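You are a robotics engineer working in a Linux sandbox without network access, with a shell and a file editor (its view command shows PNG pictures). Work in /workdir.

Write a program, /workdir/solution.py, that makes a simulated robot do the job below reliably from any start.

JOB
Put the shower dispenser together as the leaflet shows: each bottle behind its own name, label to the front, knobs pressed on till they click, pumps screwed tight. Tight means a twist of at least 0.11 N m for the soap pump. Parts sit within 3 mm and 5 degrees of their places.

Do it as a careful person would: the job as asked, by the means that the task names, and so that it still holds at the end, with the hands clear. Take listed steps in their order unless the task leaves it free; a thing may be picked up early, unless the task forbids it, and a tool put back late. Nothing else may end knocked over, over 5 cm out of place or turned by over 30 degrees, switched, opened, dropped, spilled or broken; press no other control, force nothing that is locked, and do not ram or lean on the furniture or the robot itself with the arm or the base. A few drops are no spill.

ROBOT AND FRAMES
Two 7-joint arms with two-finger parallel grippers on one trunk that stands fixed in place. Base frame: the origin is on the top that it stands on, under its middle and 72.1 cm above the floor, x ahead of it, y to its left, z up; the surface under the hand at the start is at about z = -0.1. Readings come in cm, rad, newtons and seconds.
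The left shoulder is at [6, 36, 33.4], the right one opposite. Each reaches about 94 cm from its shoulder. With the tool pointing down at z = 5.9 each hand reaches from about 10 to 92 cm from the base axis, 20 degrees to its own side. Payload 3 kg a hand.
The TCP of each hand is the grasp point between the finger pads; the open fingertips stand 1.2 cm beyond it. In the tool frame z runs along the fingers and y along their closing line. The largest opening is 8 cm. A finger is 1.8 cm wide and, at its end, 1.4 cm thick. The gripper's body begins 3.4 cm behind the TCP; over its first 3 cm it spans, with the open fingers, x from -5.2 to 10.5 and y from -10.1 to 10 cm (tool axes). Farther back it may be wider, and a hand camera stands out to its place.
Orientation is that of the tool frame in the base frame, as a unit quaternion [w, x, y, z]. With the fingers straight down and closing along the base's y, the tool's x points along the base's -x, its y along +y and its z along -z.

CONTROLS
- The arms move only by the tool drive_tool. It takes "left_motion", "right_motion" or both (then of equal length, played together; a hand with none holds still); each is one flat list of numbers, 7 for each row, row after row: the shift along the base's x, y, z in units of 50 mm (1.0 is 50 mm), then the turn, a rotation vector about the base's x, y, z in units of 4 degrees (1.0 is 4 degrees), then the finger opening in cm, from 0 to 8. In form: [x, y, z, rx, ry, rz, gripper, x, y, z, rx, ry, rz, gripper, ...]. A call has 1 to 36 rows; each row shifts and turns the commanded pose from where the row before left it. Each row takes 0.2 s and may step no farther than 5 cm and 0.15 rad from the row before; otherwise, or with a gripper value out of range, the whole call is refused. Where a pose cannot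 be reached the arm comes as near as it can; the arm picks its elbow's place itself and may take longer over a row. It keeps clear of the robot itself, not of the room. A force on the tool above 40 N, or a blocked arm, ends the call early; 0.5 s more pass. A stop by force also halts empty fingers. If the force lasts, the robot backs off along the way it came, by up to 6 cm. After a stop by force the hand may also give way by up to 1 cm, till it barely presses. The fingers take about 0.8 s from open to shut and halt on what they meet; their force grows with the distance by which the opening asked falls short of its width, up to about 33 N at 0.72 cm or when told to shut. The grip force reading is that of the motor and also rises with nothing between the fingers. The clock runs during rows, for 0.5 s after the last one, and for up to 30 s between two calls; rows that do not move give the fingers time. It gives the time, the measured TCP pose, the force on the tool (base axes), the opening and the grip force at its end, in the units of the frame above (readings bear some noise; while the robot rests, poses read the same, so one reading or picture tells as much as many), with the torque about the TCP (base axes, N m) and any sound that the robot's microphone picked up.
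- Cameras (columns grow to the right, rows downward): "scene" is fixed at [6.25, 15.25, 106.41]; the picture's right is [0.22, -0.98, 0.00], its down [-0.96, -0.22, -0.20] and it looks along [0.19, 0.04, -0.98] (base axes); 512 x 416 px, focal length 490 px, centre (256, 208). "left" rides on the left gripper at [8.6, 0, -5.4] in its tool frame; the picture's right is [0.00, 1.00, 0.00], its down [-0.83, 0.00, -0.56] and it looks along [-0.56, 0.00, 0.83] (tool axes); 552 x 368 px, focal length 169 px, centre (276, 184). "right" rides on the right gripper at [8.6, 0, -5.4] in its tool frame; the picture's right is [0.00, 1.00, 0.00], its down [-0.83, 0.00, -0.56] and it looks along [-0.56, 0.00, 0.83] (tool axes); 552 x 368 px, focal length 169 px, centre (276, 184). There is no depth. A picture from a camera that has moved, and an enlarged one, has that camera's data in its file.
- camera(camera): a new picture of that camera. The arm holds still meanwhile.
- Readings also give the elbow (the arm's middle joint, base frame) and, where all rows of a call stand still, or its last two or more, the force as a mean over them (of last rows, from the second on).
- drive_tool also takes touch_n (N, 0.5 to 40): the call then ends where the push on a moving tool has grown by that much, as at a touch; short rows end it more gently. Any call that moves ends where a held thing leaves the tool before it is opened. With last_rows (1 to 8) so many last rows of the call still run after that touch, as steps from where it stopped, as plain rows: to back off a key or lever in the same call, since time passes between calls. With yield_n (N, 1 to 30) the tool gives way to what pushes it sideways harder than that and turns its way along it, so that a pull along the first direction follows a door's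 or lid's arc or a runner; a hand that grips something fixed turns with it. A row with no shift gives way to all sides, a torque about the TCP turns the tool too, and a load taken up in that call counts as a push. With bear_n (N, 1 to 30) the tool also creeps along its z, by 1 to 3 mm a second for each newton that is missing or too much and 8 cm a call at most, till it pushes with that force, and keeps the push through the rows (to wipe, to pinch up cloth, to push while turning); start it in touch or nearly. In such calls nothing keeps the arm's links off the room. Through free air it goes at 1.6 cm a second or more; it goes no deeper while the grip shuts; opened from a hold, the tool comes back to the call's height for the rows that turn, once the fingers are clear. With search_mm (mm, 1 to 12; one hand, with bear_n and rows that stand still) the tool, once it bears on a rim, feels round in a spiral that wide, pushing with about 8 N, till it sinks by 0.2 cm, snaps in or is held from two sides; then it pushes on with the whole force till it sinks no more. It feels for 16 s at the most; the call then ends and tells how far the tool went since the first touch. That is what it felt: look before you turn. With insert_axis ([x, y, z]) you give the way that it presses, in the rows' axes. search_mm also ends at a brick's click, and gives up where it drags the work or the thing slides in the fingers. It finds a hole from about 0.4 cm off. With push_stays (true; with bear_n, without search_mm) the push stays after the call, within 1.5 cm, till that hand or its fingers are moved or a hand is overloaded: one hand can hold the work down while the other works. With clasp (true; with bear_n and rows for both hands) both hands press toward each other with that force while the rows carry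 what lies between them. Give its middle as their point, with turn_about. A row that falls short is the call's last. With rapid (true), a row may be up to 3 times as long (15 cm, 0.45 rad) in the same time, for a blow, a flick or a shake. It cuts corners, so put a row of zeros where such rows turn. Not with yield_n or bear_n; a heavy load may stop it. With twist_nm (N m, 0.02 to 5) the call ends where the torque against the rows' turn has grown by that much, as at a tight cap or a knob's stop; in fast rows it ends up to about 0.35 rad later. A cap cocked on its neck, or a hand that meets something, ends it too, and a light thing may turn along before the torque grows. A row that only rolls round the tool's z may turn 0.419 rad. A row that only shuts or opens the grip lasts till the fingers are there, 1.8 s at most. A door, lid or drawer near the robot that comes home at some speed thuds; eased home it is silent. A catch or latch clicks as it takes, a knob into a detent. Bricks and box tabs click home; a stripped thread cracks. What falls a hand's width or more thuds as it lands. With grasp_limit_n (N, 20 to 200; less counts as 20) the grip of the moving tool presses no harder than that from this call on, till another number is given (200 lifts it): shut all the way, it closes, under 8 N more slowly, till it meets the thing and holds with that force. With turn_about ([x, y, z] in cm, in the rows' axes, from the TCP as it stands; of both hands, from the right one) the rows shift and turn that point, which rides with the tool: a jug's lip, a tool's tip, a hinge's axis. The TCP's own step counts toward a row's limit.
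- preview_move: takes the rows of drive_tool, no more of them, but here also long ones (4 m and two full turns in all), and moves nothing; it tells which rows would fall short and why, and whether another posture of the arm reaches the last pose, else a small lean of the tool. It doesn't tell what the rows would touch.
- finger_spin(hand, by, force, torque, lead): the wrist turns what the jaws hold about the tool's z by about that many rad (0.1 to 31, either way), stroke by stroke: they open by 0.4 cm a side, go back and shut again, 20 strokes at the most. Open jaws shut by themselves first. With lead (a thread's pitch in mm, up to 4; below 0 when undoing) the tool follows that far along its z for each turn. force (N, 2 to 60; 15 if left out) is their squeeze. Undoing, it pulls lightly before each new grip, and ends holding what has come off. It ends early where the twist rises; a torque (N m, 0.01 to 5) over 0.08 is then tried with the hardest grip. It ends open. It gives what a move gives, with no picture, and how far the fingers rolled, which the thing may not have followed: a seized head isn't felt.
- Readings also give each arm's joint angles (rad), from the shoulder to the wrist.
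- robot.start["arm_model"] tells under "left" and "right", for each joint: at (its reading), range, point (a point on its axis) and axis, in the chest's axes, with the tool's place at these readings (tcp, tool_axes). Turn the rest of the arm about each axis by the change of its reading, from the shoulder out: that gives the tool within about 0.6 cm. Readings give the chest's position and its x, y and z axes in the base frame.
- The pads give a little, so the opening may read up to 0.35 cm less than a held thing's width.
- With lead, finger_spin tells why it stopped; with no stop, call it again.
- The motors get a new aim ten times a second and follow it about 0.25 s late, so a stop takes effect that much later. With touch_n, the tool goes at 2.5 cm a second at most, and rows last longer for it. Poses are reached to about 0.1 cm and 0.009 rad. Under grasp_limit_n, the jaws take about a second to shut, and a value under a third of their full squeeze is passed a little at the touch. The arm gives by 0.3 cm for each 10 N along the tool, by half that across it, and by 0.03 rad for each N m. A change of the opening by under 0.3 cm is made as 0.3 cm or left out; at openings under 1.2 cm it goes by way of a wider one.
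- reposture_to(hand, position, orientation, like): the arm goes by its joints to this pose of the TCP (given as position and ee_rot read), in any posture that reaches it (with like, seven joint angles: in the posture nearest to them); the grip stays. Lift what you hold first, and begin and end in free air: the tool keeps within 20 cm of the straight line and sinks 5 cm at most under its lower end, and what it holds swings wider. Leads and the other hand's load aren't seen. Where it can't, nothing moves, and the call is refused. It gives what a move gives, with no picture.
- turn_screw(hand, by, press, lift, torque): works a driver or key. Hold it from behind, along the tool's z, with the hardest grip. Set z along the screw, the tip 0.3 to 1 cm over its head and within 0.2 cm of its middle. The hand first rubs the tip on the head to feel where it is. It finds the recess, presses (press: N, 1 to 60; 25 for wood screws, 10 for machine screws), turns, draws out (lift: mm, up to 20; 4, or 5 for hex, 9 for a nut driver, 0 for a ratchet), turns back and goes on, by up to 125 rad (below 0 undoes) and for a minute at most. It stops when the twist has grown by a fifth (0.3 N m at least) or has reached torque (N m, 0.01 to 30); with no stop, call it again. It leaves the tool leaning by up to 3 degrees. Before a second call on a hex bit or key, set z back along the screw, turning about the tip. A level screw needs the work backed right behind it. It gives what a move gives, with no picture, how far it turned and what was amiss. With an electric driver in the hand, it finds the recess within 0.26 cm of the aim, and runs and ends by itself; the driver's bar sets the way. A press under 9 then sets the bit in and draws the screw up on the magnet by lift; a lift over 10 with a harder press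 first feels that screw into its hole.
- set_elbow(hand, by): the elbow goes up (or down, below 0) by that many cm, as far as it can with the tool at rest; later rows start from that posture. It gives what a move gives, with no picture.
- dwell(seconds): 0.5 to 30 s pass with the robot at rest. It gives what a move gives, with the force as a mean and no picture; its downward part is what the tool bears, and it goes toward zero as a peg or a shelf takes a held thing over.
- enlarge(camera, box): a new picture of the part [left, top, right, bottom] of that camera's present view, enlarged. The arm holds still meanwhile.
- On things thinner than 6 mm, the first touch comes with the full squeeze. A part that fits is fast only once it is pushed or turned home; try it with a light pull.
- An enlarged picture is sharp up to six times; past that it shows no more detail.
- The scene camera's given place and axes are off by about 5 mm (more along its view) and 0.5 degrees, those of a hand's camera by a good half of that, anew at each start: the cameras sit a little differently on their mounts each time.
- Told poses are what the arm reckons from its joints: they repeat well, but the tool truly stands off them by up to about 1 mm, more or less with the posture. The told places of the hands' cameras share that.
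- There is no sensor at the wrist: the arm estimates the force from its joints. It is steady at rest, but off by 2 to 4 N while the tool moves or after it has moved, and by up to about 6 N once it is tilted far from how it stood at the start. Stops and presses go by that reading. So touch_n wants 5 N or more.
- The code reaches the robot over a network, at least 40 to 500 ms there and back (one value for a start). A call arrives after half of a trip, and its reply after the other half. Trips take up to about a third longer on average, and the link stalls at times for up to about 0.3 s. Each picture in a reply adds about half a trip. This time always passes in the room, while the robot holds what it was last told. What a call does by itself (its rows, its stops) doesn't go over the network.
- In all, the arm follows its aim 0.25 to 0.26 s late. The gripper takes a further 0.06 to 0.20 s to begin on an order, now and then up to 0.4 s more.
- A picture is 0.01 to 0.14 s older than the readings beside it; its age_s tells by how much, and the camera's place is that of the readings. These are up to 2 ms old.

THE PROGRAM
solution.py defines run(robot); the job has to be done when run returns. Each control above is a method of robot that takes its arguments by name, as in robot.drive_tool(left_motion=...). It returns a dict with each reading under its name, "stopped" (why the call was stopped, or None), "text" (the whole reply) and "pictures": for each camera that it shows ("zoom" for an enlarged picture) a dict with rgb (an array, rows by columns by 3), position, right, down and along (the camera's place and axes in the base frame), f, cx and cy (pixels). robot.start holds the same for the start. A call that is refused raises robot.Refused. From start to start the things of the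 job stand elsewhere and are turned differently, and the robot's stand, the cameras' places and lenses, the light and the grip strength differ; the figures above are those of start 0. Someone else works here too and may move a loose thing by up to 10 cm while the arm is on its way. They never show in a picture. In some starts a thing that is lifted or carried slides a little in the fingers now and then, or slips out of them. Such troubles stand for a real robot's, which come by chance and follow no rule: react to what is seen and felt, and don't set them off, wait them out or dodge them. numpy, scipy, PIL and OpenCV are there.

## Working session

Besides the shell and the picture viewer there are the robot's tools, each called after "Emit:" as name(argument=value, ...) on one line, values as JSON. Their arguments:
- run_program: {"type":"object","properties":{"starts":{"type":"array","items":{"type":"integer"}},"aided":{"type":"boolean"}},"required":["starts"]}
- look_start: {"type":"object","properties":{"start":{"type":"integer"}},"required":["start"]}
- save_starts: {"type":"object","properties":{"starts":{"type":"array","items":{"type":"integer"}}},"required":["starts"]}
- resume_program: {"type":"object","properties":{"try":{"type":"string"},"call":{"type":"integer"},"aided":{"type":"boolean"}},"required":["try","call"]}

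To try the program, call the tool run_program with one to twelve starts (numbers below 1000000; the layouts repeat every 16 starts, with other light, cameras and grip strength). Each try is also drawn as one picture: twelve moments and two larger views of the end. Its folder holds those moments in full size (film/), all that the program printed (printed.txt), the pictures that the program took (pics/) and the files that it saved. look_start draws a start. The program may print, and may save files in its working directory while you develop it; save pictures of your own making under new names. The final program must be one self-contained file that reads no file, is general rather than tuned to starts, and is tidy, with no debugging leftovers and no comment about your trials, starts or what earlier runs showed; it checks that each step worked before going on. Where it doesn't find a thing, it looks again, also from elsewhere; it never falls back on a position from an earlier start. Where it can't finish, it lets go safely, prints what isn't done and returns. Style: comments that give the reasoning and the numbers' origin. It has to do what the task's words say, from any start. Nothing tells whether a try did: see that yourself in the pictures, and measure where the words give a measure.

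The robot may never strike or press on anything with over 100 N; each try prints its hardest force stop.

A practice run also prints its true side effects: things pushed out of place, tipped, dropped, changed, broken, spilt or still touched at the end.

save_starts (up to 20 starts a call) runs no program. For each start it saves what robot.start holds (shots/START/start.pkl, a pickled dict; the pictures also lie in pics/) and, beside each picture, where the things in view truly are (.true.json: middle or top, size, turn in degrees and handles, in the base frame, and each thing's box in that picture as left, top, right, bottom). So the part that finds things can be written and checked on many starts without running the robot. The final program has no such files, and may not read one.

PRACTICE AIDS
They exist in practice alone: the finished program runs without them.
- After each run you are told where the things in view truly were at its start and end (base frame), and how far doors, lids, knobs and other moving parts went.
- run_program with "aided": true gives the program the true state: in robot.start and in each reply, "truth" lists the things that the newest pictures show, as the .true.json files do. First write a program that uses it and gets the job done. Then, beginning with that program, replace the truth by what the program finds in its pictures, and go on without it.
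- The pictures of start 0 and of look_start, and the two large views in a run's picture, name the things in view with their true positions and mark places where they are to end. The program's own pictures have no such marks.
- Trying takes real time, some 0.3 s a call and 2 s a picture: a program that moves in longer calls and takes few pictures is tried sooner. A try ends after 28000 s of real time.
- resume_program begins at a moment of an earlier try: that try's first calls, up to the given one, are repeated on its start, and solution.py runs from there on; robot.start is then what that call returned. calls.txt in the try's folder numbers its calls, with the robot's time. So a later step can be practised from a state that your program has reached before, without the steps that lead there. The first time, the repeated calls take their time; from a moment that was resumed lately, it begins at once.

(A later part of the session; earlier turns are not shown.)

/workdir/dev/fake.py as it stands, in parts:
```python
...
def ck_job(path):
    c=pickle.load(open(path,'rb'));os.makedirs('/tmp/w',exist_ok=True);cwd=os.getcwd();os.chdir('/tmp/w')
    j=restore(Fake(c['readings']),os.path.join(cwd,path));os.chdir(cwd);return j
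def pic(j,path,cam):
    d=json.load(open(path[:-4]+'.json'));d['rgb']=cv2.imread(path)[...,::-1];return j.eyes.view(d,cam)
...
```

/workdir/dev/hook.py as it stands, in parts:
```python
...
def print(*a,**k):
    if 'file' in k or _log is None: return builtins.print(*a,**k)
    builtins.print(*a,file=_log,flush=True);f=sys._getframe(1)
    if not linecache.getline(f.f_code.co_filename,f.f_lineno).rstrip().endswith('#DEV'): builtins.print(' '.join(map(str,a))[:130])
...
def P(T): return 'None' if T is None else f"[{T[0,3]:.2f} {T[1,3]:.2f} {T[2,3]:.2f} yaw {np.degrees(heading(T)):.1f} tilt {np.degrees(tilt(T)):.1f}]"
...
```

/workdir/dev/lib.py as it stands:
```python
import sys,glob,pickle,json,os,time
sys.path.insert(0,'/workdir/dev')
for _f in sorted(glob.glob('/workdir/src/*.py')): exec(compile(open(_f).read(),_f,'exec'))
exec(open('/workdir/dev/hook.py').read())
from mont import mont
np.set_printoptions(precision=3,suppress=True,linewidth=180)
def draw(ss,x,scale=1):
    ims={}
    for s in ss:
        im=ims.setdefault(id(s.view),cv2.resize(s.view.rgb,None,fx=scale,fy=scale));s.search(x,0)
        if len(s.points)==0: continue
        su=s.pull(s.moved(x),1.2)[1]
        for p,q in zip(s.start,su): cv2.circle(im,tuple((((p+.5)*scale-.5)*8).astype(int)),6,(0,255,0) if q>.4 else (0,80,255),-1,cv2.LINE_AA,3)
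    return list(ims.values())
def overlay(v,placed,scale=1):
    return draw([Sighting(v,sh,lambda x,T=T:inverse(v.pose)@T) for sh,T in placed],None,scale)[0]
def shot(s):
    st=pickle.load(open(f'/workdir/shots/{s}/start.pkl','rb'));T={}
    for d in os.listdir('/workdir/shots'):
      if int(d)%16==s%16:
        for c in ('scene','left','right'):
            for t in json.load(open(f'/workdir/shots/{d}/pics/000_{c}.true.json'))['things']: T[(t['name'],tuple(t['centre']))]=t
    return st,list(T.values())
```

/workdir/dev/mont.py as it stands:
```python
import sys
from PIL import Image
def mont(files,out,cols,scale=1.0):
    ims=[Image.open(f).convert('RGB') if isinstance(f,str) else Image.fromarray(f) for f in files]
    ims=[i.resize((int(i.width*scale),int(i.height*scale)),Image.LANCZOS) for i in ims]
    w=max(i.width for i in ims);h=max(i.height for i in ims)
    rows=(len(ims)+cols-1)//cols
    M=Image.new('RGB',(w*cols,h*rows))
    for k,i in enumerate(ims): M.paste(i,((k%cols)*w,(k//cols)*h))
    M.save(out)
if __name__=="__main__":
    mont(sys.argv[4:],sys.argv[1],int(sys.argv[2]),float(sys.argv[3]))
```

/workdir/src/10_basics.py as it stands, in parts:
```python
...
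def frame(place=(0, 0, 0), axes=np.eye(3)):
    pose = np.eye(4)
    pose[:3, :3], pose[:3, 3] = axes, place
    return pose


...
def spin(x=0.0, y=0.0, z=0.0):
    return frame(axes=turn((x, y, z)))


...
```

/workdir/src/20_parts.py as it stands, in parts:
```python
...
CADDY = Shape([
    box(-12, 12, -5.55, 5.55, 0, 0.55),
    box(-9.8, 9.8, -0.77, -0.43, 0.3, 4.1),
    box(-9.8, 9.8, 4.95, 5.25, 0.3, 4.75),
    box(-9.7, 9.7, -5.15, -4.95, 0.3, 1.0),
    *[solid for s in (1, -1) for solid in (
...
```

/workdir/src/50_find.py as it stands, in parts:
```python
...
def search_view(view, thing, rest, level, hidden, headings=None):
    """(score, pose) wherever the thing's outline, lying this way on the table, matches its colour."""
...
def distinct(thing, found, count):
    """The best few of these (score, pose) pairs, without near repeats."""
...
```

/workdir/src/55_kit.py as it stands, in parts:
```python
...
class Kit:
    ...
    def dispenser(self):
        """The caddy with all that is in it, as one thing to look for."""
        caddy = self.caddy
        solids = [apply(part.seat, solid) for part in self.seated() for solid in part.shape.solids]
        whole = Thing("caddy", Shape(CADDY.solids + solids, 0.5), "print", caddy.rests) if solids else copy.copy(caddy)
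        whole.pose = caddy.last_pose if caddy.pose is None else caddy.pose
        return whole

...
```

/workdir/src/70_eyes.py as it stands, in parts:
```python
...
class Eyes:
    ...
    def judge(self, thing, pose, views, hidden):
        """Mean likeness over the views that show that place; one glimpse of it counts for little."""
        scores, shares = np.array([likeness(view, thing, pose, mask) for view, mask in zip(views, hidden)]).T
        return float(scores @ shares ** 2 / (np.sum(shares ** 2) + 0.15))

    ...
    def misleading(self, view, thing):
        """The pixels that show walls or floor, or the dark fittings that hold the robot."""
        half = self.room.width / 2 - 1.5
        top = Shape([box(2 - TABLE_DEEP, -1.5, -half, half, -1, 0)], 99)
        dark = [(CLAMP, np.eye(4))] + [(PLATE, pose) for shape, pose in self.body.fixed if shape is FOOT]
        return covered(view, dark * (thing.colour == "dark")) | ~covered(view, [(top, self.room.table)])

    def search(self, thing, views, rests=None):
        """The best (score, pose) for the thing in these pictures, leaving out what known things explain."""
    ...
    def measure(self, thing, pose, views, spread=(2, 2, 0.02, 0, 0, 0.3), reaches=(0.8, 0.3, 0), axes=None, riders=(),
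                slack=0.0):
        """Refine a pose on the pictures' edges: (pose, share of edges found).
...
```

```bash
cd /workdir && cat src/50_find.py; cat src/79_fit.py
```

```text
# ---------------------------------------------------------------------------
# Finding things by colour and outline
# ---------------------------------------------------------------------------

# Hues as (log red/green, log green/blue). Taken against the wooden top they hardly change with
# the light or the camera.
WOOD_HUE = np.array([0.34, 0.44])
HUES = {"wood": (0, 0), "grey": (-0.27, -0.33), "teal": (-0.85, -0.33), "pink": (0.22, -0.45), "orange": (0.3, 0.12)}
BOTTLE_NAMES = {"teal": "shampoo", "pink": "conditioner", "orange": "body wash"}     # plates and bottles match
TABLE_WIDE, TABLE_DEEP = 152, 83


class Colours:
    """How much each pixel of a picture looks like wood, a bottle, a pale part or a dark one (0 to 1)."""

    def __init__(self, rgb):
        logs = np.log(cv2.GaussianBlur(rgb.astype(np.float32), (0, 0), 0.8) + 4)
        light, hue = logs.mean(2), logs[..., :2] - logs[..., 1:]
        wood_hue, wood_light = WOOD_HUE, np.median(light)
        for within in (0.17, 0.08):
            wood = np.linalg.norm(hue[::3, ::3] - wood_hue, axis=2) < within
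            if wood.mean() > 0.03:
                wood_hue, wood_light = np.median(hue[::3, ::3][wood], 0), np.median(light[::3, ::3][wood])
        away = np.array([np.sum((hue - np.float32(wood_hue + h)) ** 2, 2) for h in HUES.values()])
        odds = np.exp((away.min(0) - away) / 0.02)
        self.maps = dict(zip(HUES, odds / odds.sum(0)))
        light = light - wood_light
        self.maps["pale"] = self.maps["grey"] * np.clip((light + 0.4) / 0.3, 0, 1)
        # Near black the hue is mostly noise and reflection.
        self.maps["dark"] = np.maximum(self.maps["grey"] * np.clip((0.2 - light) / 0.3, 0, 1),
                                       np.clip((-0.8 - light) / 0.3, 0, 1))
        self.maps["print"] = 1 - self.maps["wood"]

    def __getitem__(self, name):
        return self.maps[name]


class Thing:
    """Something on the table. pose is None as long as it isn't known where it is."""

    def __init__(self, name, shape, colour, rests, period=2 * np.pi):
        self.name, self.shape, self.colour = name, shape, colour
        self.rests = rests          # the ways it can lie on the table, the usual one first
        self.period = period        # the turn about its z after which its outline is the same
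        self.pose = None
        self.askew = False          # whether it lies otherwise than in its usual way
        self.last_pose = None       # where to begin looking for it
        self.bearers = []           # things that it stands in or on, which don't hide it

    @property
    def middle(self):
        return apply(self.pose, self.shape.middle)

    def lose(self):
        if self.pose is not None:
            self.pose, self.last_pose = None, self.pose

    def aligned(self, pose, like):
        """Of the poses that look the same as this one, that nearest to another."""
        turned = heading(inverse(like) @ pose)
        return pose @ spin(z=(wrap(turned, self.period) if self.period else 0) - turned)

    def has_stayed(self, before, after):
        return apart(before, after) < 1.2 and angle_between(self.aligned(after, before), before) < 0.3

    def corners(self):
        return apply(self.pose, self.shape.corners)


def outline(shape, to_pixels, size):
    """The shape's filled outline, as far as it has the part's colour."""
    mask = np.zeros(size, np.uint8)
    for index, solid in enumerate(shape.solids[:4] if shape is PUMP else shape.solids):
        corners = np.clip(to_pixels(solid) * 8, -1e5, 1e5).round().astype(np.int32)
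        is_hole = shape is BAR and index > 0
        cv2.fillConvexPoly(mask, cv2.convexHull(corners), int(not is_hole), shift=3)
    return mask


def rim_around(mask, width):
    width = max(2, int(round(width)))
    grown = cv2.dilate(mask, cv2.getStructuringElement(cv2.MORPH_ELLIPSE, (2 * width + 1,) * 2))
    return grown - mask


def covered(view, placed):
    """The pixels that these (shape, pose) pairs take up, with a little to spare."""
    mask = np.zeros(view.rgb.shape[:2], np.uint8)
    for shape, pose in placed:
        to_camera = inverse(view.pose) @ pose
        for solid in shape.solids:
            points = apply(to_camera, solid)
            front, behind = points[points[:, 2] >= 1], points[points[:, 2] < 1]
            if len(front):
                cuts = behind[:, None] + (front - behind[:, None]) \
                    * ((1 - behind[:, None, 2:]) / (front[:, 2:] - behind[:, None, 2:]))
                pixels = view.pixels(np.vstack([front, cuts.reshape(-1, 3)]))
                cv2.fillConvexPoly(mask, cv2.convexHull(np.clip(pixels, -3e4, 3e4).round().astype(np.int32)), 1)
    return cv2.dilate(mask, np.ones((5, 5), np.uint8)) > 0


def robot_pixels(view, fixed, balls):
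    """The pixels that show the robot itself."""
    own = [(PALM, view.tool), *view.fingers()] if view.opening is not None else []
    mask = covered(view, fixed + own).astype(np.uint8)
    for centre, radius in zip(apply(inverse(view.pose), balls[0]), balls[1]):
        if centre[2] > radius + 2:
            # Off the picture's middle a ball's image is drawn out.
            size = (radius + 0.7) * view.f * np.linalg.norm(centre) / centre[2] ** 2
            cv2.circle(mask, tuple(int(v) for v in view.pixels(centre)), int(size), 1, -1)
    return mask > 0


def likeness(view, thing, pose, hidden):
    """The thing's colour inside its outline less that around it, and the share of it that is in sight."""
    middle = apply(inverse(view.pose) @ pose, thing.shape.middle)
    corners = view.project(apply(pose, thing.shape.corners))
    if middle[2] < 2:
        return 0.0, 0.0
    width = 0.5 * view.f / middle[2]
    low = np.maximum(corners.min(0) - width - 3, -view.size)
    high = np.minimum(corners.max(0) + width + 3, 2 * view.size)
    if np.any(high - low < 3):
        return 0.0, 0.0
    step = max(1.0, width / 4)
    grid = np.dstack(np.meshgrid(np.arange(low[0], high[0], step), np.arange(low[1], high[1], step)))
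    inside = outline(thing.shape, lambda solid: (view.project(apply(pose, solid)) - low) / step, grid.shape[:2])
    seen = view.contains(grid, 0) & (sample(hidden.astype(np.uint8), grid) == 0)
    colour = sample(view.colours[thing.colour], grid)
    within, around = colour[(inside > 0) & seen], colour[(rim_around(inside, width / step) > 0) & seen]
    if len(within) < 6:
        return 0.0, 0.0
    return float(within.mean() - around.sum() / (len(around) + 1)), len(within) / inside.sum()


def search_view(view, thing, rest, level, hidden, headings=None):
    """(score, pose) wherever the thing's outline, lying this way on the table, matches its colour."""
    shape = thing.shape
    body = apply(rest, np.vstack(shape.solids[:4]) if shape is PUMP else shape.corners)
    z = level + (0 if shape in (CADDY, LEAFLET) else (body[:, 2].min() + body[:, 2].max()) / 2)
    size = np.linalg.norm(body[:, :2], axis=1).max()
    cell = float(np.clip(size / 22, 0.2, 1.0))
    if headings is None:
        period = thing.period if tilt(rest) < 0.1 else 2 * np.pi
        headings = np.linspace(0, period, int(np.ceil(period * (4 + size / 3))) or 1, endpoint=False)
    colour = np.where(hidden, np.float32(0.4), view.colours[thing.colour])
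    marked = cv2.morphologyEx((colour > 0.6).astype(np.uint8), cv2.MORPH_OPEN, np.ones((3, 3), np.uint8))
    spots = view.on_level(np.argwhere(marked)[::2, ::-1], z)
    eye = view.pose[:3, 3]
    spots = spots[np.linalg.norm(spots - eye, axis=1) < 2.6 * (eye[2] - z)]
    # The outline changes with the direction of sight, so it is drawn anew for each tile of the table.
    tile = max(8, size)
    tiles, counts = np.unique(np.round(spots[:, :2] / tile), axis=0, return_counts=True)
    found = []
    for x, y in tiles[counts >= 3] * tile:
        def flatten(points):
            return ((eye + (points - eye) * (z - eye[2]) / np.minimum(points[:, 2:] - eye[2], -3))[:, :2]
                    - (x, y)) / cell

        poses = [shift(x, y, level) @ spin(z=angle) @ rest for angle in headings]
        half = int(min(max(np.abs(flatten(apply(pose @ inverse(rest), body))).max() for pose in poses) + 5, 70))
        reach = int((tile / 2 + 2) / cell) + 2      # the tiles overlap, lest a match fall between them
        steps = np.arange(-half - reach, half + reach + 1) * cell
        pixels = view.project(np.stack(np.broadcast_arrays(x + steps, y + steps[:, None], z), 2))
        patch = np.where(view.contains(pixels, 0), sample(colour, pixels), np.float32(0.4))
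        scores = []
        for pose in poses:
            inside = outline(shape, lambda solid: flatten(apply(pose, solid)) + half, (2 * half + 1,) * 2)
            around = rim_around(inside, 0.7 / cell)
            pattern = np.float32(inside / max(inside.sum(), 1) - around / max(around.sum(), 1))
            scores.append(cv2.matchTemplate(patch, pattern, cv2.TM_CCORR))
        best, which = np.max(scores, 0), np.argmax(scores, 0)
        for row, column in np.argwhere((best == ndimage.maximum_filter(best, 11)) & (best > 0.3)):
            if 0 < row < 2 * reach and 0 < column < 2 * reach:
                found.append((best[row, column],
                              shift((column - reach) * cell, (row - reach) * cell) @ poses[which[row, column]]))
    return found


def search_space(views, hidden, thing, spot, level, blocks):
    """(score, pose) of poses near a spot, at any height and lean, in which all views show the thing's colour."""
    random, cell, shape = np.random.default_rng(0), 0.3, thing.shape
    side = np.arange(-shape.radius - 7, shape.radius + 7, cell)
    grid = np.stack(np.meshgrid(spot[0] + side, spot[1] + side, level + np.arange(0, 17, cell), indexing="ij"), -1)
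    field = np.ones(grid.shape[:3], np.float32)
    for view, mask in zip(views, hidden):
        pixels = view.project(grid)
        colour = sample(np.where(mask, np.float32(0.4), view.colours[thing.colour]), pixels)
        field *= np.where(view.contains(pixels, 0), np.maximum(colour, 0.01), 0.4) ** (1 / len(views))
    likely = field > 0.2
    field[likely] *= blocks.gap(grid[likely][:, None], 0.0, 1.0) > -0.2
    solids = [solid for solid in shape.solids[:4] if np.ptp(solid[:, 2]) > 0.1]
    inner = np.vstack([random.dirichlet(np.full(len(solid), 1 / len(solid)), 64 // len(solids)) @ solid
                       for solid in solids])
    centre = inner.mean(0)
    inner -= centre
    # Random poses that each cover a likely cell climb the field, the poorer ones dropping out as it sharpens.
    odds = field.ravel().astype(float) ** 10 + 1e-30
    turns = Rotation.random(20000, random_state=random).as_matrix()
    places = grid.reshape(-1, 3)[random.choice(len(odds), len(turns), p=odds / odds.sum())]
    places -= np.einsum("nij,nj->ni", turns, inner[random.integers(len(inner), size=len(turns))])
    rounds = (1, 1, 400), (30, 0.8, 250), (30, 0.6, 150), (40, 0.4, 100), (60, 0.3, 80), (60, 0.15, 80)
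    for tries, step, keep in rounds:
        wild = random.normal(0, step, (len(places), tries, 6)) * np.linspace(0, 1, tries)[:, None]
        twists = Rotation.from_rotvec(wild[..., 3:].reshape(-1, 3) / inner.std() / 2).as_matrix()
        places, turns = places[:, None] + wild[..., :3], twists.reshape(-1, tries, 3, 3) @ turns[:, None]
        cells = (inner @ turns.swapaxes(2, 3) + places[:, :, None] - grid[0, 0, 0]) / cell
        scores = ndimage.map_coordinates(ndimage.gaussian_filter(field, 0.5 * step / cell), cells.T, order=1).mean(0).T
        kept = np.argsort(-scores.max(1))[:keep]
        places, turns, scores = (table[kept, scores[kept].argmax(1)] for table in (places, turns, scores))
    return [(score, frame(place - axes @ centre, axes)) for score, place, axes in zip(scores, places, turns)]


def distinct(thing, found, count):
    """The best few of these (score, pose) pairs, without near repeats."""
    kept = []
    for score, pose in sorted(found, key=lambda entry: -entry[0]):
        if len(kept) < count and all(apart(pose, other) > 0.8 or angle_between(thing.aligned(pose, other), other) > 0.3
                                     for _, other in kept):
            kept.append((score, pose))
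    return kept


def find_table(views):
    """The table's pose (origin in the middle of its far edge, x into the wall there) and its width."""
    span = np.arange(-150, 150.0)
    evidence = np.zeros((2, len(span), len(span)), np.float32)
    for view in views:
        pixels = view.project(np.stack(np.broadcast_arrays(span[:, None], span, 0), 2))
        seen = view.contains(pixels) & (sample(view.robot.astype(np.uint8), pixels) == 0)
        evidence = np.maximum(evidence, [seen * sample(view.colours["wood"], pixels), seen])
    wood = ndimage.binary_opening(evidence[0] > 0.6, iterations=2).astype(np.float32)
    vote = np.float32(wood - 0.7 * evidence[1] * (1 - wood))
    trials = []
    for degrees in np.arange(-80, 80.1, 0.5):
        matrix = cv2.getRotationMatrix2D((150, 150), -degrees, 1)
        totals = [cv2.integral(cv2.warpAffine(layer, matrix, wood.shape)) for layer in (wood, vote)]
        # Sums over everything short of a far edge (rows) and between two side edges (columns).
        woods, votes = (total[:, TABLE_WIDE:] - total[:, :-TABLE_WIDE] for total in totals)
        # The floor is wooden too, so wood may go on at the near edge, but not into the walls.
        score = votes[TABLE_DEEP:] - votes[:-TABLE_DEEP] + 1.5 * (woods[TABLE_DEEP:] - wood.sum())
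        trials.append((score.max(), degrees, *np.unravel_index(score.argmax(), score.shape)))
    _, degrees, near, right = max(trials)
    turned = cv2.warpAffine(vote, cv2.getRotationMatrix2D((150, 150), -degrees, 1), wood.shape)
    strips = turned[near:near + TABLE_DEEP, right:right + TABLE_WIDE].sum(0)
    # Each side edge is drawn in over the last strips that aren't clearly wood.
    right, left = right + np.sum(strips[:4] <= 0), right + TABLE_WIDE - np.sum(strips[-4:] <= 0)
    middle = np.array([near + TABLE_DEEP, (left + right) / 2]) + span[0] - 0.5
    return spin(z=rad(degrees)) @ shift(*middle), left - right


# ---------------------------------------------------------------------------
# Fitting parts to the caddy
# ---------------------------------------------------------------------------

class Fitting:
    GIVE = np.array([0.015, 0.015, 0.03])       # cm by which the arm yields to a newton
    OVERRUN = 0.5       # rad past the thread's end: plain to see, yet the nozzle stays clear of the fingers

    def __init__(self, handling):
        self.handling, self.survey = handling, handling.survey
        self.kit, self.eyes, self.body = handling.kit, handling.eyes, handling.body

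    def fit(self, hand):
        """Seat the load, make it fast if it is a knob or a pump, and let go. False if it can't get there."""
        part = self.body.load[hand][0]
        seats = self.kit.free_seats(part)
        try:
            seat = seats[self.handling.bring(hand, [self.kit.caddy.pose @ seat for seat in seats])]
        except NoWay:
            return False
        self.aim(hand)
        work = {DISH: self.lay_in, KNOB: self.press_on, PUMP: self.set_on}.get(part.shape, self.slide_in)
        work(hand, part, seat)
        self.body.release(hand, self.handling.LOOSE)
        return True

    def fasten(self, part):
        """Come back to a knob or a pump that is in its place, but still loose."""
        handling = self.handling
        hand, hold = handling.approach(part, handling.picks(part))
        self.survey.measure_caddy(hand)
        if part.shape is PUMP:
            handling.grip(hand, part, hold)
            self.screw(hand, part)
            self.body.release(hand, handling.LOOSE)
        else:
            # Shut fingertips on its top cannot slide along it, as a grip can.
            self.body.set_opening(hand, 0, wait=3)
            tips = frame(apply(part.pose, (0, 0, KNOB_HIGH + 0.5)), self.body.tool(hand)[:3, :3])
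            self.body.glide_exactly(hand, tips @ shift(z=-FINGERTIP))
            self.press(hand, part, self.body.force(hand), self.body.catches)

    def check(self, part):
        """See whether the part is in its seat, and fast if it has to be."""
        view, fast = self.survey.view_seated(part), part.clicked or part.shape is not KNOB
        if part.shape is PUMP:
            lag = self.survey.nozzle_lag(part, view)
            self.turn(part, -lag)
            print('   lag', round(lag, 2), 'turned', round(part.turned, 2)) #DEV
            fast = lag > self.OVERRUN / 3
        if not self.survey.is_in_seat(part, view):
            part.doubts += 1
            # A second look may clear the doubt. If not, what isn't fast yet is treated as if it had been dropped.
            if part.doubts % 2 == 0 and not (part.clicked or part.turned):
                part.seat = None
                part.lose()
            raise Trouble(f"the {part.name} does not look properly seated")
        part.done, part.doubts = fast, 0

    def aim(self, hand):
        """Measure load and caddy with one camera in one posture, so that their errors cancel."""
        body, caddy, here = self.body, self.kit.caddy, self.body.tool(hand)

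        def shown(tool):
            return self.eyes.share_past_load(hand, tool, apply(caddy.pose, CADDY.points[::5]))

        if body.load[hand][0].shape in (BAR, DISH):
            # These hide what they go onto, so the hand steps aside, best to the front, till a quarter of that shows.
            front = -here[:3, 1] * np.sign(here[:3, 1] @ caddy.pose[:3, 1])
            asides = [frame(side * front + back * here[:3, 0] * (1, 1, 0) + up * UP) @ here
                      for side in (5, -5, 3, 10, -10, 15) for up in (1.5, 6, 12) for back in (3, 0)]
            asides.sort(key=lambda aside: -min(shown(aside), 0.25))
            body.step_to(hand, next((aside for aside in asides if body.is_free(hand, aside)), here), speed=4.0)
        if shown(body.tool(hand)) > 0.08:
            self.survey.measure_caddy(hand)
        if apart(body.tool(hand), here) > 1:
            body.glide(hand, here, speed=4.0)
        self.handling.measure_grip(hand)

    def slide_in(self, hand, part, seat):
        caddy = self.kit.caddy.pose
        asides = [0.14 * side * caddy[:3, axis] for axis in (1, 0) for side in (-1, 1)]     # there is 1 mm of play
        self.handling.lower_into(hand, caddy @ seat, part.entry + 0.4, asides)
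        self.kit.put(part, seat)

    # -- the dish -----------------------------------------------------------------

    def feel(self, hand, way):
        """Creep this way until the load touches, and ease off again. False if it meets nothing."""
        touched = self.body.step(hand, way, speed=0.3, touch_n=6.0)["stopped"]
        print('   felt', P(inverse(self.kit.caddy.pose @ shift(0, DISH_Y, FLOOR)) @ self.kit.dish.pose), self.body.force(hand), bool(touched), [(t['centre'], t.get('tilt'), t.get('foot_top_z')) for t in self.body.readings.get('truth', []) if 'dish' in t['name']]) #DEV
        self.body.step(hand, -0.06 * unit(way), speed=0.3)
        return bool(touched)

    def lay_in(self, hand, dish, seat):
        """The dish has under 1 mm of play, less than the camera may be off by, so it is put in by touch.

        It comes down clear of the wall behind it, to just over the 0.7 cm lip, and is brought up to that wall.
        The end that is farther from the fingers is let down on the lip, and drops in when the other is pushed home."""
        handling, caddy = self.handling, self.kit.caddy.pose
        end = np.copysign(1, (self.body.tool(hand) - dish.pose)[:3, 3] @ caddy[:3, 0])
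        out = caddy @ shift(-0.35 * end, -0.5) @ seat
        handling.hold_at(hand, shift(z=dish.entry + 0.4) @ out)
        if handling.lower(hand, shift(z=0.85) @ out, beyond=0) > 0.4:
            raise Trouble("the dish met something on its way down")
        self.feel(hand, 0.9 * caddy[:3, 1])
        for _ in range(3):
            if handling.lower(hand, caddy @ seat, speed=0.5) > 0.55:
                self.feel(hand, 0.6 * caddy[:3, 1])
            elif not self.feel(hand, 0.9 * end * caddy[:3, 0]):
                break
            elif handling.lower(hand, caddy @ seat, speed=0.5) < handling.HOME:
                return self.kit.put(dish, seat)
        raise Trouble("the dish did not go down into its place")

    # -- knobs ------------------------------------------------------------------

    def press(self, hand, knob, unloaded, catches):
        """Push down step by step until it clicks, up to a third over the 25 N that such a fit may take."""
        body = self.body
        for _ in range(18):
            push = body.force(hand) - unloaded
            print('   press', body.tool(hand)[:3, 3], push, body.catches) #DEV
            if body.catches > catches or push[2] > 31:
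                break
            # It needs a straight push, and a stretched arm strays sideways as it presses.
            body.step(hand, (*(self.GIVE * push)[:2], -0.13), speed=0.7)
        body.step(hand, self.GIVE * (body.force(hand) - unloaded), speed=2.5)
        knob.clicked = body.catches > catches
        print('   eased', body.tool(hand)[:3, 3], body.force(hand) - unloaded, body.catches) #DEV

    def press_on(self, hand, knob, seat):
        body, goal = self.body, self.kit.caddy.pose @ seat
        self.handling.hold_at(hand, shift(z=knob.entry + 0.3) @ goal)
        unloaded, catches = body.force(hand), body.catches
        # Its bore is a sliding fit that takes about 10 N. If it bears on the pin's tip, the hand feels round.
        if self.handling.lower(hand, goal, force=12.0, speed=0.6) > 1.0:
            body.step(hand, wait=3, bear_n=10.0, search_mm=4.0, insert_axis=[0.0, 0.0, -1.0])
            print('   FELT', P(inverse(goal) @ knob.pose)) #DEV
            if knob.pose[2, 3] > goal[2, 3] + 1.0:
                raise Trouble("the knob did not find its pin")
        self.kit.put(knob, seat)
        self.press(hand, knob, unloaded, catches)

    # -- pumps --------------------------------------------------------------------

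    def set_on(self, hand, pump, seat):
        handling = self.handling
        handling.hold_at(hand, shift(z=pump.entry + 0.4) @ self.kit.caddy.pose @ seat)
        if handling.lower(hand, shift(z=2.0) @ self.kit.caddy.pose @ seat, beyond=0, speed=2.5) > 0.5:
            raise Trouble("the pump's tube did not go into the bottle")
        self.aim(hand)
        # It is not rubbed round on the neck, since a rocking bottle levers the bar against the knobs.
        asides = [(0.12 * x, 0.12 * y, 0) for x, y in itertools.product((0, 1, -1), repeat=2)][1:]
        handling.lower_into(hand, self.kit.caddy.pose @ seat, 1.5, sorted(asides, key=np.linalg.norm), speed=1.0)
        self.kit.put(pump, seat)
        pump.turned = 0.0
        self.screw(hand, pump)

    def turn(self, pump, angle):
        """Note that the pump has gone on down its thread."""
        pump.turned += angle
        self.kit.put(pump, pump.seat @ shift(z=-LEAD * angle / (2 * np.pi)) @ spin(z=-angle))

    def room_to_turn(self, hand, pump, way):
        """How far the hand can go round the pump: clockwise (way 1), which tightens, or back (-1)."""
        body, arm, axis = self.body, self.body.arms[hand], frame(pump.pose[:3, 3])
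        here = body.tool(hand)
        most = abs((arm.high if way * arm.roll_sign > 0 else arm.low)[6] - body.joints(hand)[6]) - 0.2
        if tilt(here) < np.pi - 0.1:
            most = min(most, 0.65)      # a leaning hand would swing the whole arm round
        poses = [axis @ spin(z=-way * angle) @ inverse(axis) @ here for angle in np.arange(0.1, most, 0.1)]
        return 0.1 * body.free_steps(hand, poses, body.surroundings(pump), HAND_BALLS)

    def shift_grip(self, hand, pump):
        """Let go, pass over the nozzle, and take the head again with the wrist wound back."""
        body = self.body
        body.release(hand, self.handling.GAPE)
        body.step(hand, 2.4 * UP, speed=5.0)
        above = shift(z=2.4) @ pump.pose @ pump.holds[0][1]
        skew = heading(body.tool(hand)) - heading(above)
        if tilt(body.tool(hand)) < np.pi - 0.05:
            body.glide(hand, above @ spin(z=-skew), speed=4.0)
        # The nozzle may point to either side of the hand, so the holds are half a turn apart.
        back = self.room_to_turn(hand, pump, -1)
        back -= (skew + back) % np.pi
        if back < 0.3:
            raise Trouble("the hand has no room to turn the pump")
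        body.step(hand, twist=back * UP, rate=1.5)
        self.handling.grip(hand, pump, pump.holds[0][1] @ spin(z=-skew - back))

    def screw(self, hand, pump):
        """Turn the pump to its thread's end and on, so that the fingers, at their full grip, slip round its head.

        That takes about 0.4 N m, and it shows afterwards as a lag of the nozzle. The torque estimate is off by
        0.2 N m, too much to tell 0.11 by, so it only guards against a much harder stop."""
        body = self.body
        body.trail[hand].clear()        # it won't lead back from where the wrist ends up
        end = THREAD if pump.turned < THREAD else pump.turned + np.pi
        while pump.turned < end + self.OVERRUN - 0.05:
            # The overrun is made slowly and in one grip.
            last = pump.turned > end - 0.25
            wanted = end + (self.OVERRUN if last else -0.15) - pump.turned
            leaning = pump.turned > 0 and tilt(body.tool(hand)) < np.pi - 0.1
            if leaning or self.room_to_turn(hand, pump, 1) < (wanted if last else 0.3):
                self.shift_grip(hand, pump)
            angle, before = min(self.room_to_turn(hand, pump, 1), wanted), body.tool(hand)
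            # The thread takes the collar under a light push.
            push = {"bear_n": 5.0} if pump.turned == 0 or end > THREAD else {}
            stopped = body.step(hand, -UP * LEAD * angle / (2 * np.pi), -angle * UP,
                                rate=0.3 if last or end > THREAD else 0.74, twist_nm=0.8 if last else 0.5,
                                turn_about=(pump.pose - before)[:3, 3].tolist(), **push)["stopped"]
            angle = (heading(before) - heading(body.tool(hand)) + 0.3) % (2 * np.pi) - 0.3
            print('   turned', round(pump.turned + angle, 2), stopped, P(inverse(self.kit.caddy.pose) @ pump.pose), body.force(hand), body.readings[f'{hand}_ft_torque']) #DEV
            self.turn(pump, angle)
            if stopped or angle < 0.05:
                break
```

```bash
cd /workdir && cat src/70_eyes.py; sed -n 150,233p src/55_kit.py
```

```text
# ---------------------------------------------------------------------------
# Looking
# ---------------------------------------------------------------------------

MOUNT_SPREAD = [0.4] * 3 + [0.006] * 3      # how far a hand camera sits off its given place (cm, rad)
POSTURE_SPREAD = [0.03] * 3 + [0.0007] * 3  # how far the told pose errs from one posture to the next


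class Eyes:
    """Takes pictures, calibrates the hand cameras, and finds and measures things."""

    def __init__(self, body):
        self.body, self.room, self.robot = body, body.room, body.robot
        self.mount_error = {camera: np.zeros(6) for camera in (*HANDS, "scene")}

    def view(self, picture, camera):
        body = self.body
        view = View(picture, camera, self.mount_error[camera], body.opening(camera) if camera in HANDS else None)
        view.colours = Colours(view.rgb)
        # A hand camera sees its own hand from so near that balls are no use for that.
        balls = [body.arms[hand].balls(body.joints(hand)) if hand == camera else body.balls(hand) for hand in HANDS]
        view.robot = robot_pixels(view, body.fixed, (np.vstack([centres[0] for centres, _ in balls]),
                                                     np.hstack([radii for _, radii in balls])))
        return view

    def wide(self, camera):
        self.body.settle()
        return self.view(self.robot.camera(camera=camera)["pictures"][camera], camera)

    def close(self, hand, points, spare=1.0):
        """An enlarged picture from the hand's camera that takes in these points, and spare cm round them."""
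        self.body.settle()
        start = self.robot.start["pictures"][hand]
        size = np.array(start["rgb"].shape[1::-1])
        seen = apply(inverse(self.body.tool(hand) @ MOUNT @ nudge(self.mount_error[hand])), points)
        depth = np.maximum(seen[:, 2:], 2)
        low, high = (np.clip(end((seen[:, :2] + side * spare) / depth * start["f"], 0) + size / 2, 0, size)
                     for end, side in ((np.min, -1), (np.max, 1)))
        extent = np.ceil(size * np.clip(np.max((high - low) / size), 1 / 6, 1))     # sharp up to six times
        corner = np.clip(np.round((low + high - extent) / 2), 0, size - extent)
        reply = self.robot.enlarge(camera=hand, box=[int(v) for v in (*corner, *(corner + extent))])
        return self.view(reply["pictures"]["zoom"], hand)

    def share_past_load(self, hand, tool, points):
        """The share of these points that the hand's camera would show from a tool pose, past fingers and load."""
        part, grip = self.body.load[hand]
        view = View(self.robot.start["pictures"][hand], hand, self.mount_error[hand], self.body.opening(hand))
        return view.shows(apply(view.tool @ inverse(tool), points), [(part.shape, view.tool @ grip)]).mean()

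    def stand_over(self, hand, spot, heights, yaws, pitches=(0.0, 0.3), behind=(0.0, 0.35), suits=lambda eye: True):
        """Bring the hand's camera over a spot, or a share of its height behind it, to a place that suits.

        False if it can't."""
        poses = []
        for height, yaw, back in itertools.product(heights, yaws, behind):
            eye = apply(shift(*spot[:2], self.room.level + height) @ spin(z=yaw), (-back * height, 0, 0))
            if suits(eye):
                poses += [frame(eye) @ pointing_down(yaw, pitch) @ frame(-MOUNT[:3, 3]) for pitch in pitches]
        body = self.body
        poses, blocks = np.reshape(poses, (-1, 4, 4)), body.surroundings()
        poses = poses[body.travel_slack(poses, body.travel_balls(hand), blocks) > 0]
        costs, joints = body.follow(hand, poses[:, None], blocks)
        for k in np.argsort(costs)[:3]:
            if np.isfinite(costs[k]):
                try:
                    body.travel(hand, joints[k, 0])
                    return True
                except NoWay:
                    continue
        return False

    # -- calibration ------------------------------------------------------------

    def find_fingers(self, hand, views):
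        """A first calibration: shift the camera until the fingers' edges lie on those that all views share."""
        view = views[0]
        slopes = [np.dstack([cv2.Sobel(v.smooth(0.8), -1, *order) for order in ((1, 0), (0, 1))]) for v in views]
        shared = np.mean([np.tanh(2 * np.linalg.norm(slope, axis=2)) for slope in slopes], 0)
        dark = np.mean([v.colours["dark"] for v in views], 0)
        edges, pads = [], []
        for shape, pose in view.fingers():
            to_camera = inverse(view.told) @ pose
            edges.append(apply(to_camera, shape.points[shape.edges_from(inverse(to_camera)[:3, 3])[::3]]))
            pad = shape.solids[0]
            pads.append(apply(to_camera, pad.mean(0) + 0.7 * (pad - pad.mean(0))))
        trials = np.array(list(itertools.product(np.arange(-1.2, 1.21, 0.1), repeat=3)))
        score = sum(sample(image, view.pixels(np.vstack(points) - trials[:, None])).mean(1)
                    for image, points in ((shared, edges), (0.5 * dark, pads)))
        self.mount_error[hand][:3] = trials[score.argmax()]

    def finger_views(self, hand):
        pad = apply(shift(y=self.body.opening(hand) / 2), FINGER.solids[0])
        return [self.close(hand, apply(self.body.tool(hand), pad * (1, side, 1)), 1.2) for side in (1, -1)]

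    def calibrate(self, finger_views, thing, views):
        """Fit both cameras' mounts, and the table's height, to the fingers and to one thing seen from all round."""
        def camera(view, x, posture=0):
            first = 6 * HANDS.index(view.camera)
            return inverse(view.told @ nudge(x[first:first + 6] + posture))

        def locate(view, first):
            return lambda x: camera(view, x, x[first:first + 6]) @ thing.pose @ nudge(x[12:18])

        sightings = [Sighting(view, shape, lambda x, v=view, p=pose: camera(v, x) @ p, weight=0.3)
                     for view in finger_views for shape, pose in view.fingers()]
        sightings += [Sighting(view, thing.shape, locate(view, 18 + 6 * k), self.room.placed([thing]))
                      for k, view in enumerate(views)]
        # The unknowns: six for each mount, six for the thing, and six for each picture of it.
        spread = 2 * MOUNT_SPREAD + [2, 2, 1, 0.001, 0.001, 0.2] + len(views) * POSTURE_SPREAD
        x = np.zeros(len(spread))
        x[:12] = np.hstack([self.mount_error[hand] for hand in HANDS])
        x = fit(sightings[:-len(views)], spread[:12] + [0] * (len(x) - 12), (0.25, 0.1), x)
        x = fit(sightings[-len(views):], [0] * 12 + spread[12:18] + [0] * (len(x) - 18), (1.6, 0.8, 0.4), x)
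        x = fit(sightings, spread, (0.2, 0, 0), x)
        for k, hand in enumerate(HANDS):
            self.mount_error[hand][:] = x[6 * k:6 * k + 6]
        support = [sighting.support(x) for sighting in sightings[-len(views):]]
        thing.pose = thing.pose @ nudge(x[12:18])
        return min(support)

    # -- finding and measuring ----------------------------------------------------

    def judge(self, thing, pose, views, hidden):
        """Mean likeness over the views that show that place; one glimpse of it counts for little."""
        scores, shares = np.array([likeness(view, thing, pose, mask) for view, mask in zip(views, hidden)]).T
        return float(scores @ shares ** 2 / (np.sum(shares ** 2) + 0.15))

    def hidden(self, view, thing):
        return view.robot | covered(view, self.room.placed([thing, *thing.bearers]))

    def misleading(self, view, thing):
        """The pixels that show walls or floor, or the dark fittings that hold the robot."""
        half = self.room.width / 2 - 1.5
        top = Shape([box(2 - TABLE_DEEP, -1.5, -half, half, -1, 0)], 99)
        dark = [(CLAMP, np.eye(4))] + [(PLATE, pose) for shape, pose in self.body.fixed if shape is FOOT]
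        return covered(view, dark * (thing.colour == "dark")) | ~covered(view, [(top, self.room.table)])

    def search(self, thing, views, rests=None):
        """The best (score, pose) for the thing in these pictures, leaving out what known things explain."""
        hidden = [self.hidden(view, thing) | self.misleading(view, thing) for view in views]
        headings = heading(self.room.table) + rad(np.arange(-130, -49, 4)) if thing.shape is LEAFLET else None
        found = []
        for rest in rests or thing.rests[:1]:
            for view, mask in zip(views, hidden):
                for _, pose in distinct(thing, search_view(view, thing, rest, self.room.level, mask, headings), 4):
                    found.append((self.judge(thing, pose, views, hidden), pose))
        # Most likely it is still where it was. That counts most for the dish, which looks the same a rib further on.
        trials = [(1.0, pose, (1.5, 0.7, 0)) for _, pose in distinct(thing, found, 5)]
        trials += [(1.12 if thing.shape is DISH else 1.03, thing.pose, (0.6, 0.2, 0))] * (thing.pose is not None)
        best = (0.0, None)
        for favour, pose, reaches in trials:
            pose, support = self.measure(thing, pose, views, reaches=reaches)
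            score = favour * self.judge(thing, pose, views, hidden) * (0.6 + 0.5 * support)
            best = max(best, (score, pose), key=lambda entry: entry[0])
        return best

    def search_freely(self, thing, views, guess):
        """(score, pose) of a thing near the guess that may lie any way, also on or against others."""
        room = self.room
        alike = [(other.shape, other.pose) for other in room.things if other is not thing and other.pose is not None
                 and (other.colour in (thing.colour, "print") or (other.shape is BOTTLE and thing.colour == "pale"))]
        hidden = [view.robot | self.misleading(view, thing) | covered(view, alike)
                  | (covered(view, room.placed([thing])) & (view.colours[thing.colour] < 0.4)) for view in views]
        found = search_space(views, hidden, thing, apply(guess, thing.shape.middle), room.level, room.blocks([thing]))
        trials = [guess] + [pose for _, pose in distinct(thing, found, 8)]
        # Colour alone hardly tells top from bottom.
        trials += [pose @ thing.shape.turned_over for pose in trials[:3]]
        best = (0.0, None)
        for pose in trials:
            if thing.shape is not BAR or tilt(pose) < np.pi / 2:
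                pose, support = self.measure_freely(thing, pose, views)
                score = support * np.sqrt(max(self.judge(thing, pose, views, hidden), 0))
                print('      trial', P(pose), round(support, 2), round(score, 2)) #DEV
                best = max(best, (score, pose), key=lambda entry: entry[0])
        return best

    def measure_freely(self, thing, pose, views):
        spread = (1, 1, 1, 0.3, 0.3, 0.3 if thing.period else 0)
        reaches = np.array([1.2, 0.6, 0.3, 0.1, 0]) * min(1, thing.shape.radius / 4)
        return self.measure(thing, pose, views, spread, reaches, pose @ frame(thing.shape.middle), slack=0.03)

    def measure(self, thing, pose, views, spread=(2, 2, 0.02, 0, 0, 0.3), reaches=(0.8, 0.3, 0), axes=None, riders=(),
                slack=0.0):
        """Refine a pose on the pictures' edges: (pose, share of edges found).

        spread is in the frame axes. riders are things that sit on this one and move with it.
        slack is how far each picture's camera may be off to the side."""
        axes = frame(pose[:3, 3]) if axes is None else axes

        def moved(x):
            return axes @ nudge(x[:6]) @ inverse(axes)

        def locate(k, place):
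            return lambda x: shift(*x[6 + 2 * k:8 + 2 * k]) @ inverse(views[k].pose) @ moved(x) @ place

        sightings = [Sighting(view, member.shape, locate(k, place), self.room.placed([member]),
                              0.05 if view.camera == "scene" else 1.0)
                     for member, place in [(thing, pose), *((rider, rider.pose) for rider in riders)]
                     for k, view in enumerate(views)]
        x = fit(sightings, [*spread, *[slack] * 2 * len(views)], reaches)
        support = [sighting.support(x) for sighting in sightings]
        counts = [len(sighting.points) * sighting.weight + 1e-6 for sighting in sightings]
        return moved(x) @ pose, float(np.average(support, weights=counts))


                       middle @ spin(z=end) @ shift(x, 0, above) @ pointing_down(yaw, lean * np.cos(yaw)))
                      for end in HALF_TURNS for x in (8.2, 4, 0) for yaw in HALF_TURNS
                      for lean in np.arange(-0.6, 1.6, 0.15)]
        return holds

    def stopovers(self, hold):
        # Let go with one end on the table, it falls flat. The steep slopes need the fingers at the upper end.
        slopes = [0.2, -0.2, 0.4, -0.4] + [-np.sign(hold[0, 3]) * s for s in (0.6, 0.8, 1.0) if abs(hold[0, 3]) > 3]
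        sloping = [(5 * abs(slope), lying(self.shape, lean=slope)) for slope in slopes if self.is_firm(hold)]
        return sloping + [(14, hand_uppermost([resting(self.shape, spin(x=side)) for side in ALL_ROUND], hold))]


class Kit:
    def __init__(self):
        upright, on_edge = [np.eye(4)], spin(x=np.pi / 2)
        self.leaflet = Thing("leaflet", LEAFLET, "print", upright)
        self.caddy = Thing("caddy", CADDY, "dark", upright)
        self.rack = Thing("rack", RACK, "wood", upright)
        # No finger fits between the seated dish and the wall behind it, so it is pinched by its front rim,
        # with the fingertips just above the caddy's lip. Held far from its middle it tends to droop.
        self.dish = Slab("drip dish", DISH, "pale", [*upright, resting(DISH, on_edge)], np.pi, 0.3,
                         holds_at([(x, y, 1.8, x * x / 16) for x in (0, 3.5, -3.5, 7, -7) for y in (1.85, -1.85)],
                                  HALF_TURNS, FINE_LEANS),
                         [shift(0, DISH_Y, FLOOR) @ spin(z=yaw) for yaw in HALF_TURNS], 3.3)
        # By the neck, so that the hand may face any way. The name plates will give the seats.
        self.bottles = [Part(f"{name} bottle", BOTTLE, colour, [*upright, lying(BOTTLE)], np.pi / 2, 2.4,
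                             holds_at([(0, 0, 10.7, 0)], ALL_ROUND), [], 4.0) for colour, name in BOTTLE_NAMES.items()]
        # The fingertips stay above its underside, which comes to lie on the bottles.
        self.bar = Slab("locking bar", BAR, "pale", [shift(z=BAR_REST), *upright, resting(BAR, on_edge)], np.pi, 4.0,
                        holds_at([(x, 0, 1.33, abs(x) / 2) for x in (0, 1.5, -1.5, 5.3, -5.3)], HALF_TURNS, FINE_LEANS),
                        [shift(0, ROW_Y, SHOULDER) @ spin(z=yaw) for yaw in HALF_TURNS], 2.9)
        self.knobs = [Part(f"{nth} knob", KNOB, "pale", [*upright, lying(KNOB)], 0, 1.9,
                           holds_at([(0, 0, 1.5, 0)], rad(np.arange(0, 360, 10)), FINE_LEANS),
                           [shift(x, ROW_Y, SHOULDER + BAR_THICK) @ spin(z=yaw)
                            for x in (-POST_X, POST_X) for yaw in ALL_ROUND], 1.4) for nth in ("first", "second")]
        # By the head, with the nozzle between the fingers: at the collar they would sweep into the knobs.
        # Tightening turns a bottle through its play of about 2 degrees, so the nozzle starts a little ahead.
        self.pumps = [Part(f"{nth} pump", PUMP, "dark",
                           [shift(z=RACK_HIGH), *(lying(PUMP, roll) for roll in HALF_TURNS)], 2 * np.pi, 2.3,
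                           holds_at([(0, 0, 4.0, 0)], rad([90, -90]), (0,))
                           + holds_at([(0, 0, 4.0, 0.5)], rad([65, 90, 115, -65, -90, -115])),
                           [shift(x, ROW_Y, THREAD_TOP) @ spin(z=0.02) for x in (-PITCH, 0, PITCH)], TUBE + 1.2)
                      for nth in ("first", "second", "third")]
        self.parts = [self.dish, *self.bottles, self.bar, *self.knobs, *self.pumps]     # in the leaflet's order
        self.things = [self.leaflet, self.caddy, self.rack, *self.parts]

    def seated(self):
        return [part for part in self.parts if part.seat is not None]

    def free_seats(self, part):
        taken = [other.seat for other in self.seated() if other is not part and other.shape is part.shape]
        return [seat for seat in part.seats if all(apart(seat, other) > 2 for other in taken)]

    def put(self, part, seat):
        part.seat, part.pose = seat, self.caddy.pose @ seat
        part.askew = part.fallen = False

    def seat_under(self, part):
        """The free seat that the part is in, within 3 mm and 5 degrees, or None. A loose knob stands higher."""
        for seat in self.free_seats(part) * bool(part.facing):
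            off = inverse(self.caddy.pose @ seat) @ part.pose
            angle, rise = (tilt(off), 1.0) if part.shape is KNOB else (angle_between(off, np.eye(4)), 0.3)
            if np.hypot(*off[:2, 3]) < 0.3 and abs(off[2, 3]) < rise and angle < rad(5):
                return seat
        return None

    def dispenser(self):
        """The caddy with all that is in it, as one thing to look for."""
        caddy = self.caddy
        solids = [apply(part.seat, solid) for part in self.seated() for solid in part.shape.solids]
        whole = Thing("caddy", Shape(CADDY.solids + solids, 0.5), "print", caddy.rests) if solids else copy.copy(caddy)
        whole.pose = caddy.last_pose if caddy.pose is None else caddy.pose
        return whole

    def lose_caddy(self):
        for thing in (self.caddy, *self.seated()):
            thing.lose()

    def move_caddy(self, pose):
        self.caddy.pose = pose
        for part in self.seated():
            part.pose = pose @ part.seat
```

```bash
cd /workdir && cat dev/fake.py; ls runs/043_start1010/pics | sed -n 1,80p | tr '\n' ' '; sed -n 85,105p runs/043_start1010/calls.txt | cut -c1-200; grep -h "find caddy" runs/04*/log.txt | awk '{print $3}' | sort | uniq -c
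```

```text
from lib import *
class Fake:
    class Refused(Exception): pass
    def __init__(s,st): s.start=st
def true_pose(t):
    T=shift(t['centre'][0],t['centre'][1],t['foot_top_z'][0])@spin(z=rad(t['yaw']))
    return T@shift(0,1,TUBE) if 'pump' in t['name'] else T
def fake_job(s):
    st,T=shot(s);j=Job(Fake(st))
    first=[j.eyes.view(p,c) for c,p in st['pictures'].items()]
    j.room.table,j.room.width=find_table(first)
    by=lambda n:[true_pose(t) for t in T if n in t['name']]
    for n,ts in (('caddy',[j.kit.caddy]),('leaflet',[j.kit.leaflet]),('dish',[j.kit.dish]),('shampoo',j.kit.bottles[:1]),('condi',j.kit.bottles[1:2]),('body',j.kit.bottles[2:]),('bar',[j.kit.bar]),('knob',j.kit.knobs),('pump',j.kit.pumps)):
        for t,p in zip(ts,by(n)): t.pose=p
    j.room.level=j.kit.caddy.pose[2,3];j.room.unseen=0
    j.kit.rack.pose=shift(*np.mean([p.pose[:2,3] for p in j.kit.pumps],0),j.room.level)@spin(z=heading(j.kit.pumps[0].pose))
    return j
def load(r,cal=None):
    v=View(r,r['camera'],r['cal'] if cal is None else cal.get(r['camera'],np.zeros(6)),r['opening']);v.colours=Colours(v.rgb);v.robot=np.unpackbits(r['robot'])[:v.rgb[...,0].size].reshape(v.rgb.shape[:2])>0;return v
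def ck_job(path):
    c=pickle.load(open(path,'rb'));os.makedirs('/tmp/w',exist_ok=True);cwd=os.getcwd();os.chdir('/tmp/w')
    j=restore(Fake(c['readings']),os.path.join(cwd,path));os.chdir(cwd);return j
def pic(j,path,cam):
    d=json.load(open(path[:-4]+'.json'));d['rgb']=cv2.imread(path)[...,::-1];return j.eyes.view(d,cam)
def lastpic(run,n):
    "file of the picture taken at the program's call n"
    k=sum(1 for l in open(f'{run}/trace.txt') if l.split()[0].isdigit() and int(l.split()[0])<=n and l.split()[2] in('camera','enlarge'))
    return sorted((f for f in glob.glob(f'{run}/pics/*.png') if '/000_' not in f),key=lambda f:int(os.path.basename(f).split('_')[0]))[k-1]
000_left.json 000_left.png 000_right.json 000_right.png 000_scene.json 000_scene.png 003_left.json 003_left.png 008_right.json 008_right.png 012_right.json 012_right.png 017_left.json 017_left.png 021_zoom.json 021_zoom.png 022_zoom.json 022_zoom.png 023_zoom.json 023_zoom.png 027_zoom.json 027_zoom.png 028_zoom.json 028_zoom.png 029_zoom.json 029_zoom.png 030_left.json 030_left.png 036_zoom.json 036_zoom.png 037_zoom.json 037_zoom.png 038_zoom.json 038_zoom.png 042_zoom.json 042_zoom.png 043_zoom.json 043_zoom.png 044_zoom.json 044_zoom.png 045_right.json 045_right.png 050_left.json 050_left.png 051_zoom.json 051_zoom.png 052_scene.json 052_scene.png 057_right.json 057_right.png 058_zoom.json 058_zoom.png 059_scene.json 059_scene.png 062_right.json 062_right.png 063_zoom.json 063_zoom.png 064_scene.json 064_scene.png 068_zoom.json 068_zoom.png 073_zoom.json 073_zoom.png 078_zoom.json 078_zoom.png 086_left.json 086_left.png 092_zoom.json 092_zoom.png 101_zoom.json 101_zoom.png 109_zoom.json 109_zoom.png 116_right.json 116_right.png 117_zoom.json 117_zoom.png 118_scene.json 118_scene.png 85 124.7 s enlarge
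86 129.8 s reposture_to
87 129.8 s preview_move
88 135.3 s drive_tool
89 137.5 s drive_tool
90 138.6 s dwell
91 138.7 s enlarge
92 140.0 s drive_tool
93 141.8 s drive_tool
94 144.9 s reposture_to
95 146.7 s reposture_to
96 147.8 s dwell
97 147.8 s camera
98 148.0 s enlarge
99 148.1 s camera
100 152.9 s reposture_to
101 153.0 s preview_move
102 159.8 s drive_tool
103 160.8 s dwell
104 160.9 s enlarge
105 162.2 s drive_tool
      2 0.55
      1 0.57
      1 0.6
      1 0.64
      1 0.66
      3 0.67
      3 0.69
      1 0.7
      1 0.71
      2 0.72
      2 0.73
      3 0.74
      3 0.75
      5 0.76
      2 0.77
      2 0.79
      1 0.8
```

```bash
cd /workdir/dev && cat > /tmp/t_flip.py <<'EOF'
from fake import *
R='../runs/043_start1010'
j=ck_job(R+'/ck_t91.pkl')
views=[pic(j,R+'/pics/116_right.png','right'),pic(j,R+'/pics/117_zoom.png','right'),pic(j,R+'/pics/118_scene.png','scene')]
th=j.kit.dispenser();e=j.eyes
for v in views: v.robot[:]= v.robot & (v.camera!='scene') if False else v.robot
hidden=[e.hidden(v,th)|e.misleading(v,th) for v in views]
found=[]
for view,mask in zip(views,hidden):
    for s,pose in distinct(th,search_view(view,th,np.eye(4),j.room.level,mask),4):
        print(view.camera,round(s,2),P(pose),round(e.judge(th,pose,views,hidden),2))
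s,pose=e.search(th,views);print(s,P(pose))
print(CADDY.middle)
for p in (pose,pose@frame(CADDY.middle)@spin(z=np.pi)@frame(-CADDY.middle)):
    p,sup=e.measure(th,p,views,reaches=(1.5,.7,0));print(P(p),sup,e.judge(th,p,views,hidden))
    p,sup=e.measure(th,p,views,reaches=(.4,.2,0));print(P(p),sup,e.judge(th,p,views,hidden))
EOF
PYTHONPATH=$PYTHONPATH:. python /tmp/t_flip.py; cd ..; python dev/mont.py /tmp/m.png 2 1 runs/043_start1010/pics/116_right.png runs/043_start1010/pics/117_zoom.png runs/043_start1010/pics/118_scene.png runs/043_start1010/pics/109_zoom.png
```

```text
0.09121111999813376 [36.99 -20.57 0.02 yaw -77.7 tilt 0.0]
[0.    0.    5.975]
[36.04 -20.58 0.02 yaw -80.7 tilt 0.0] 0.39739483753034727 0.07522486750458879
[36.06 -20.50 0.02 yaw -81.4 tilt 0.0] 0.4047786048490542 0.07439650270260637
[35.39 -20.77 0.02 yaw 102.2 tilt 0.0] 0.4242154373537727 0.04547016897215749
[34.99 -20.74 0.02 yaw 99.6 tilt 0.0] 0.4931565882047666 0.029072562187290398
```

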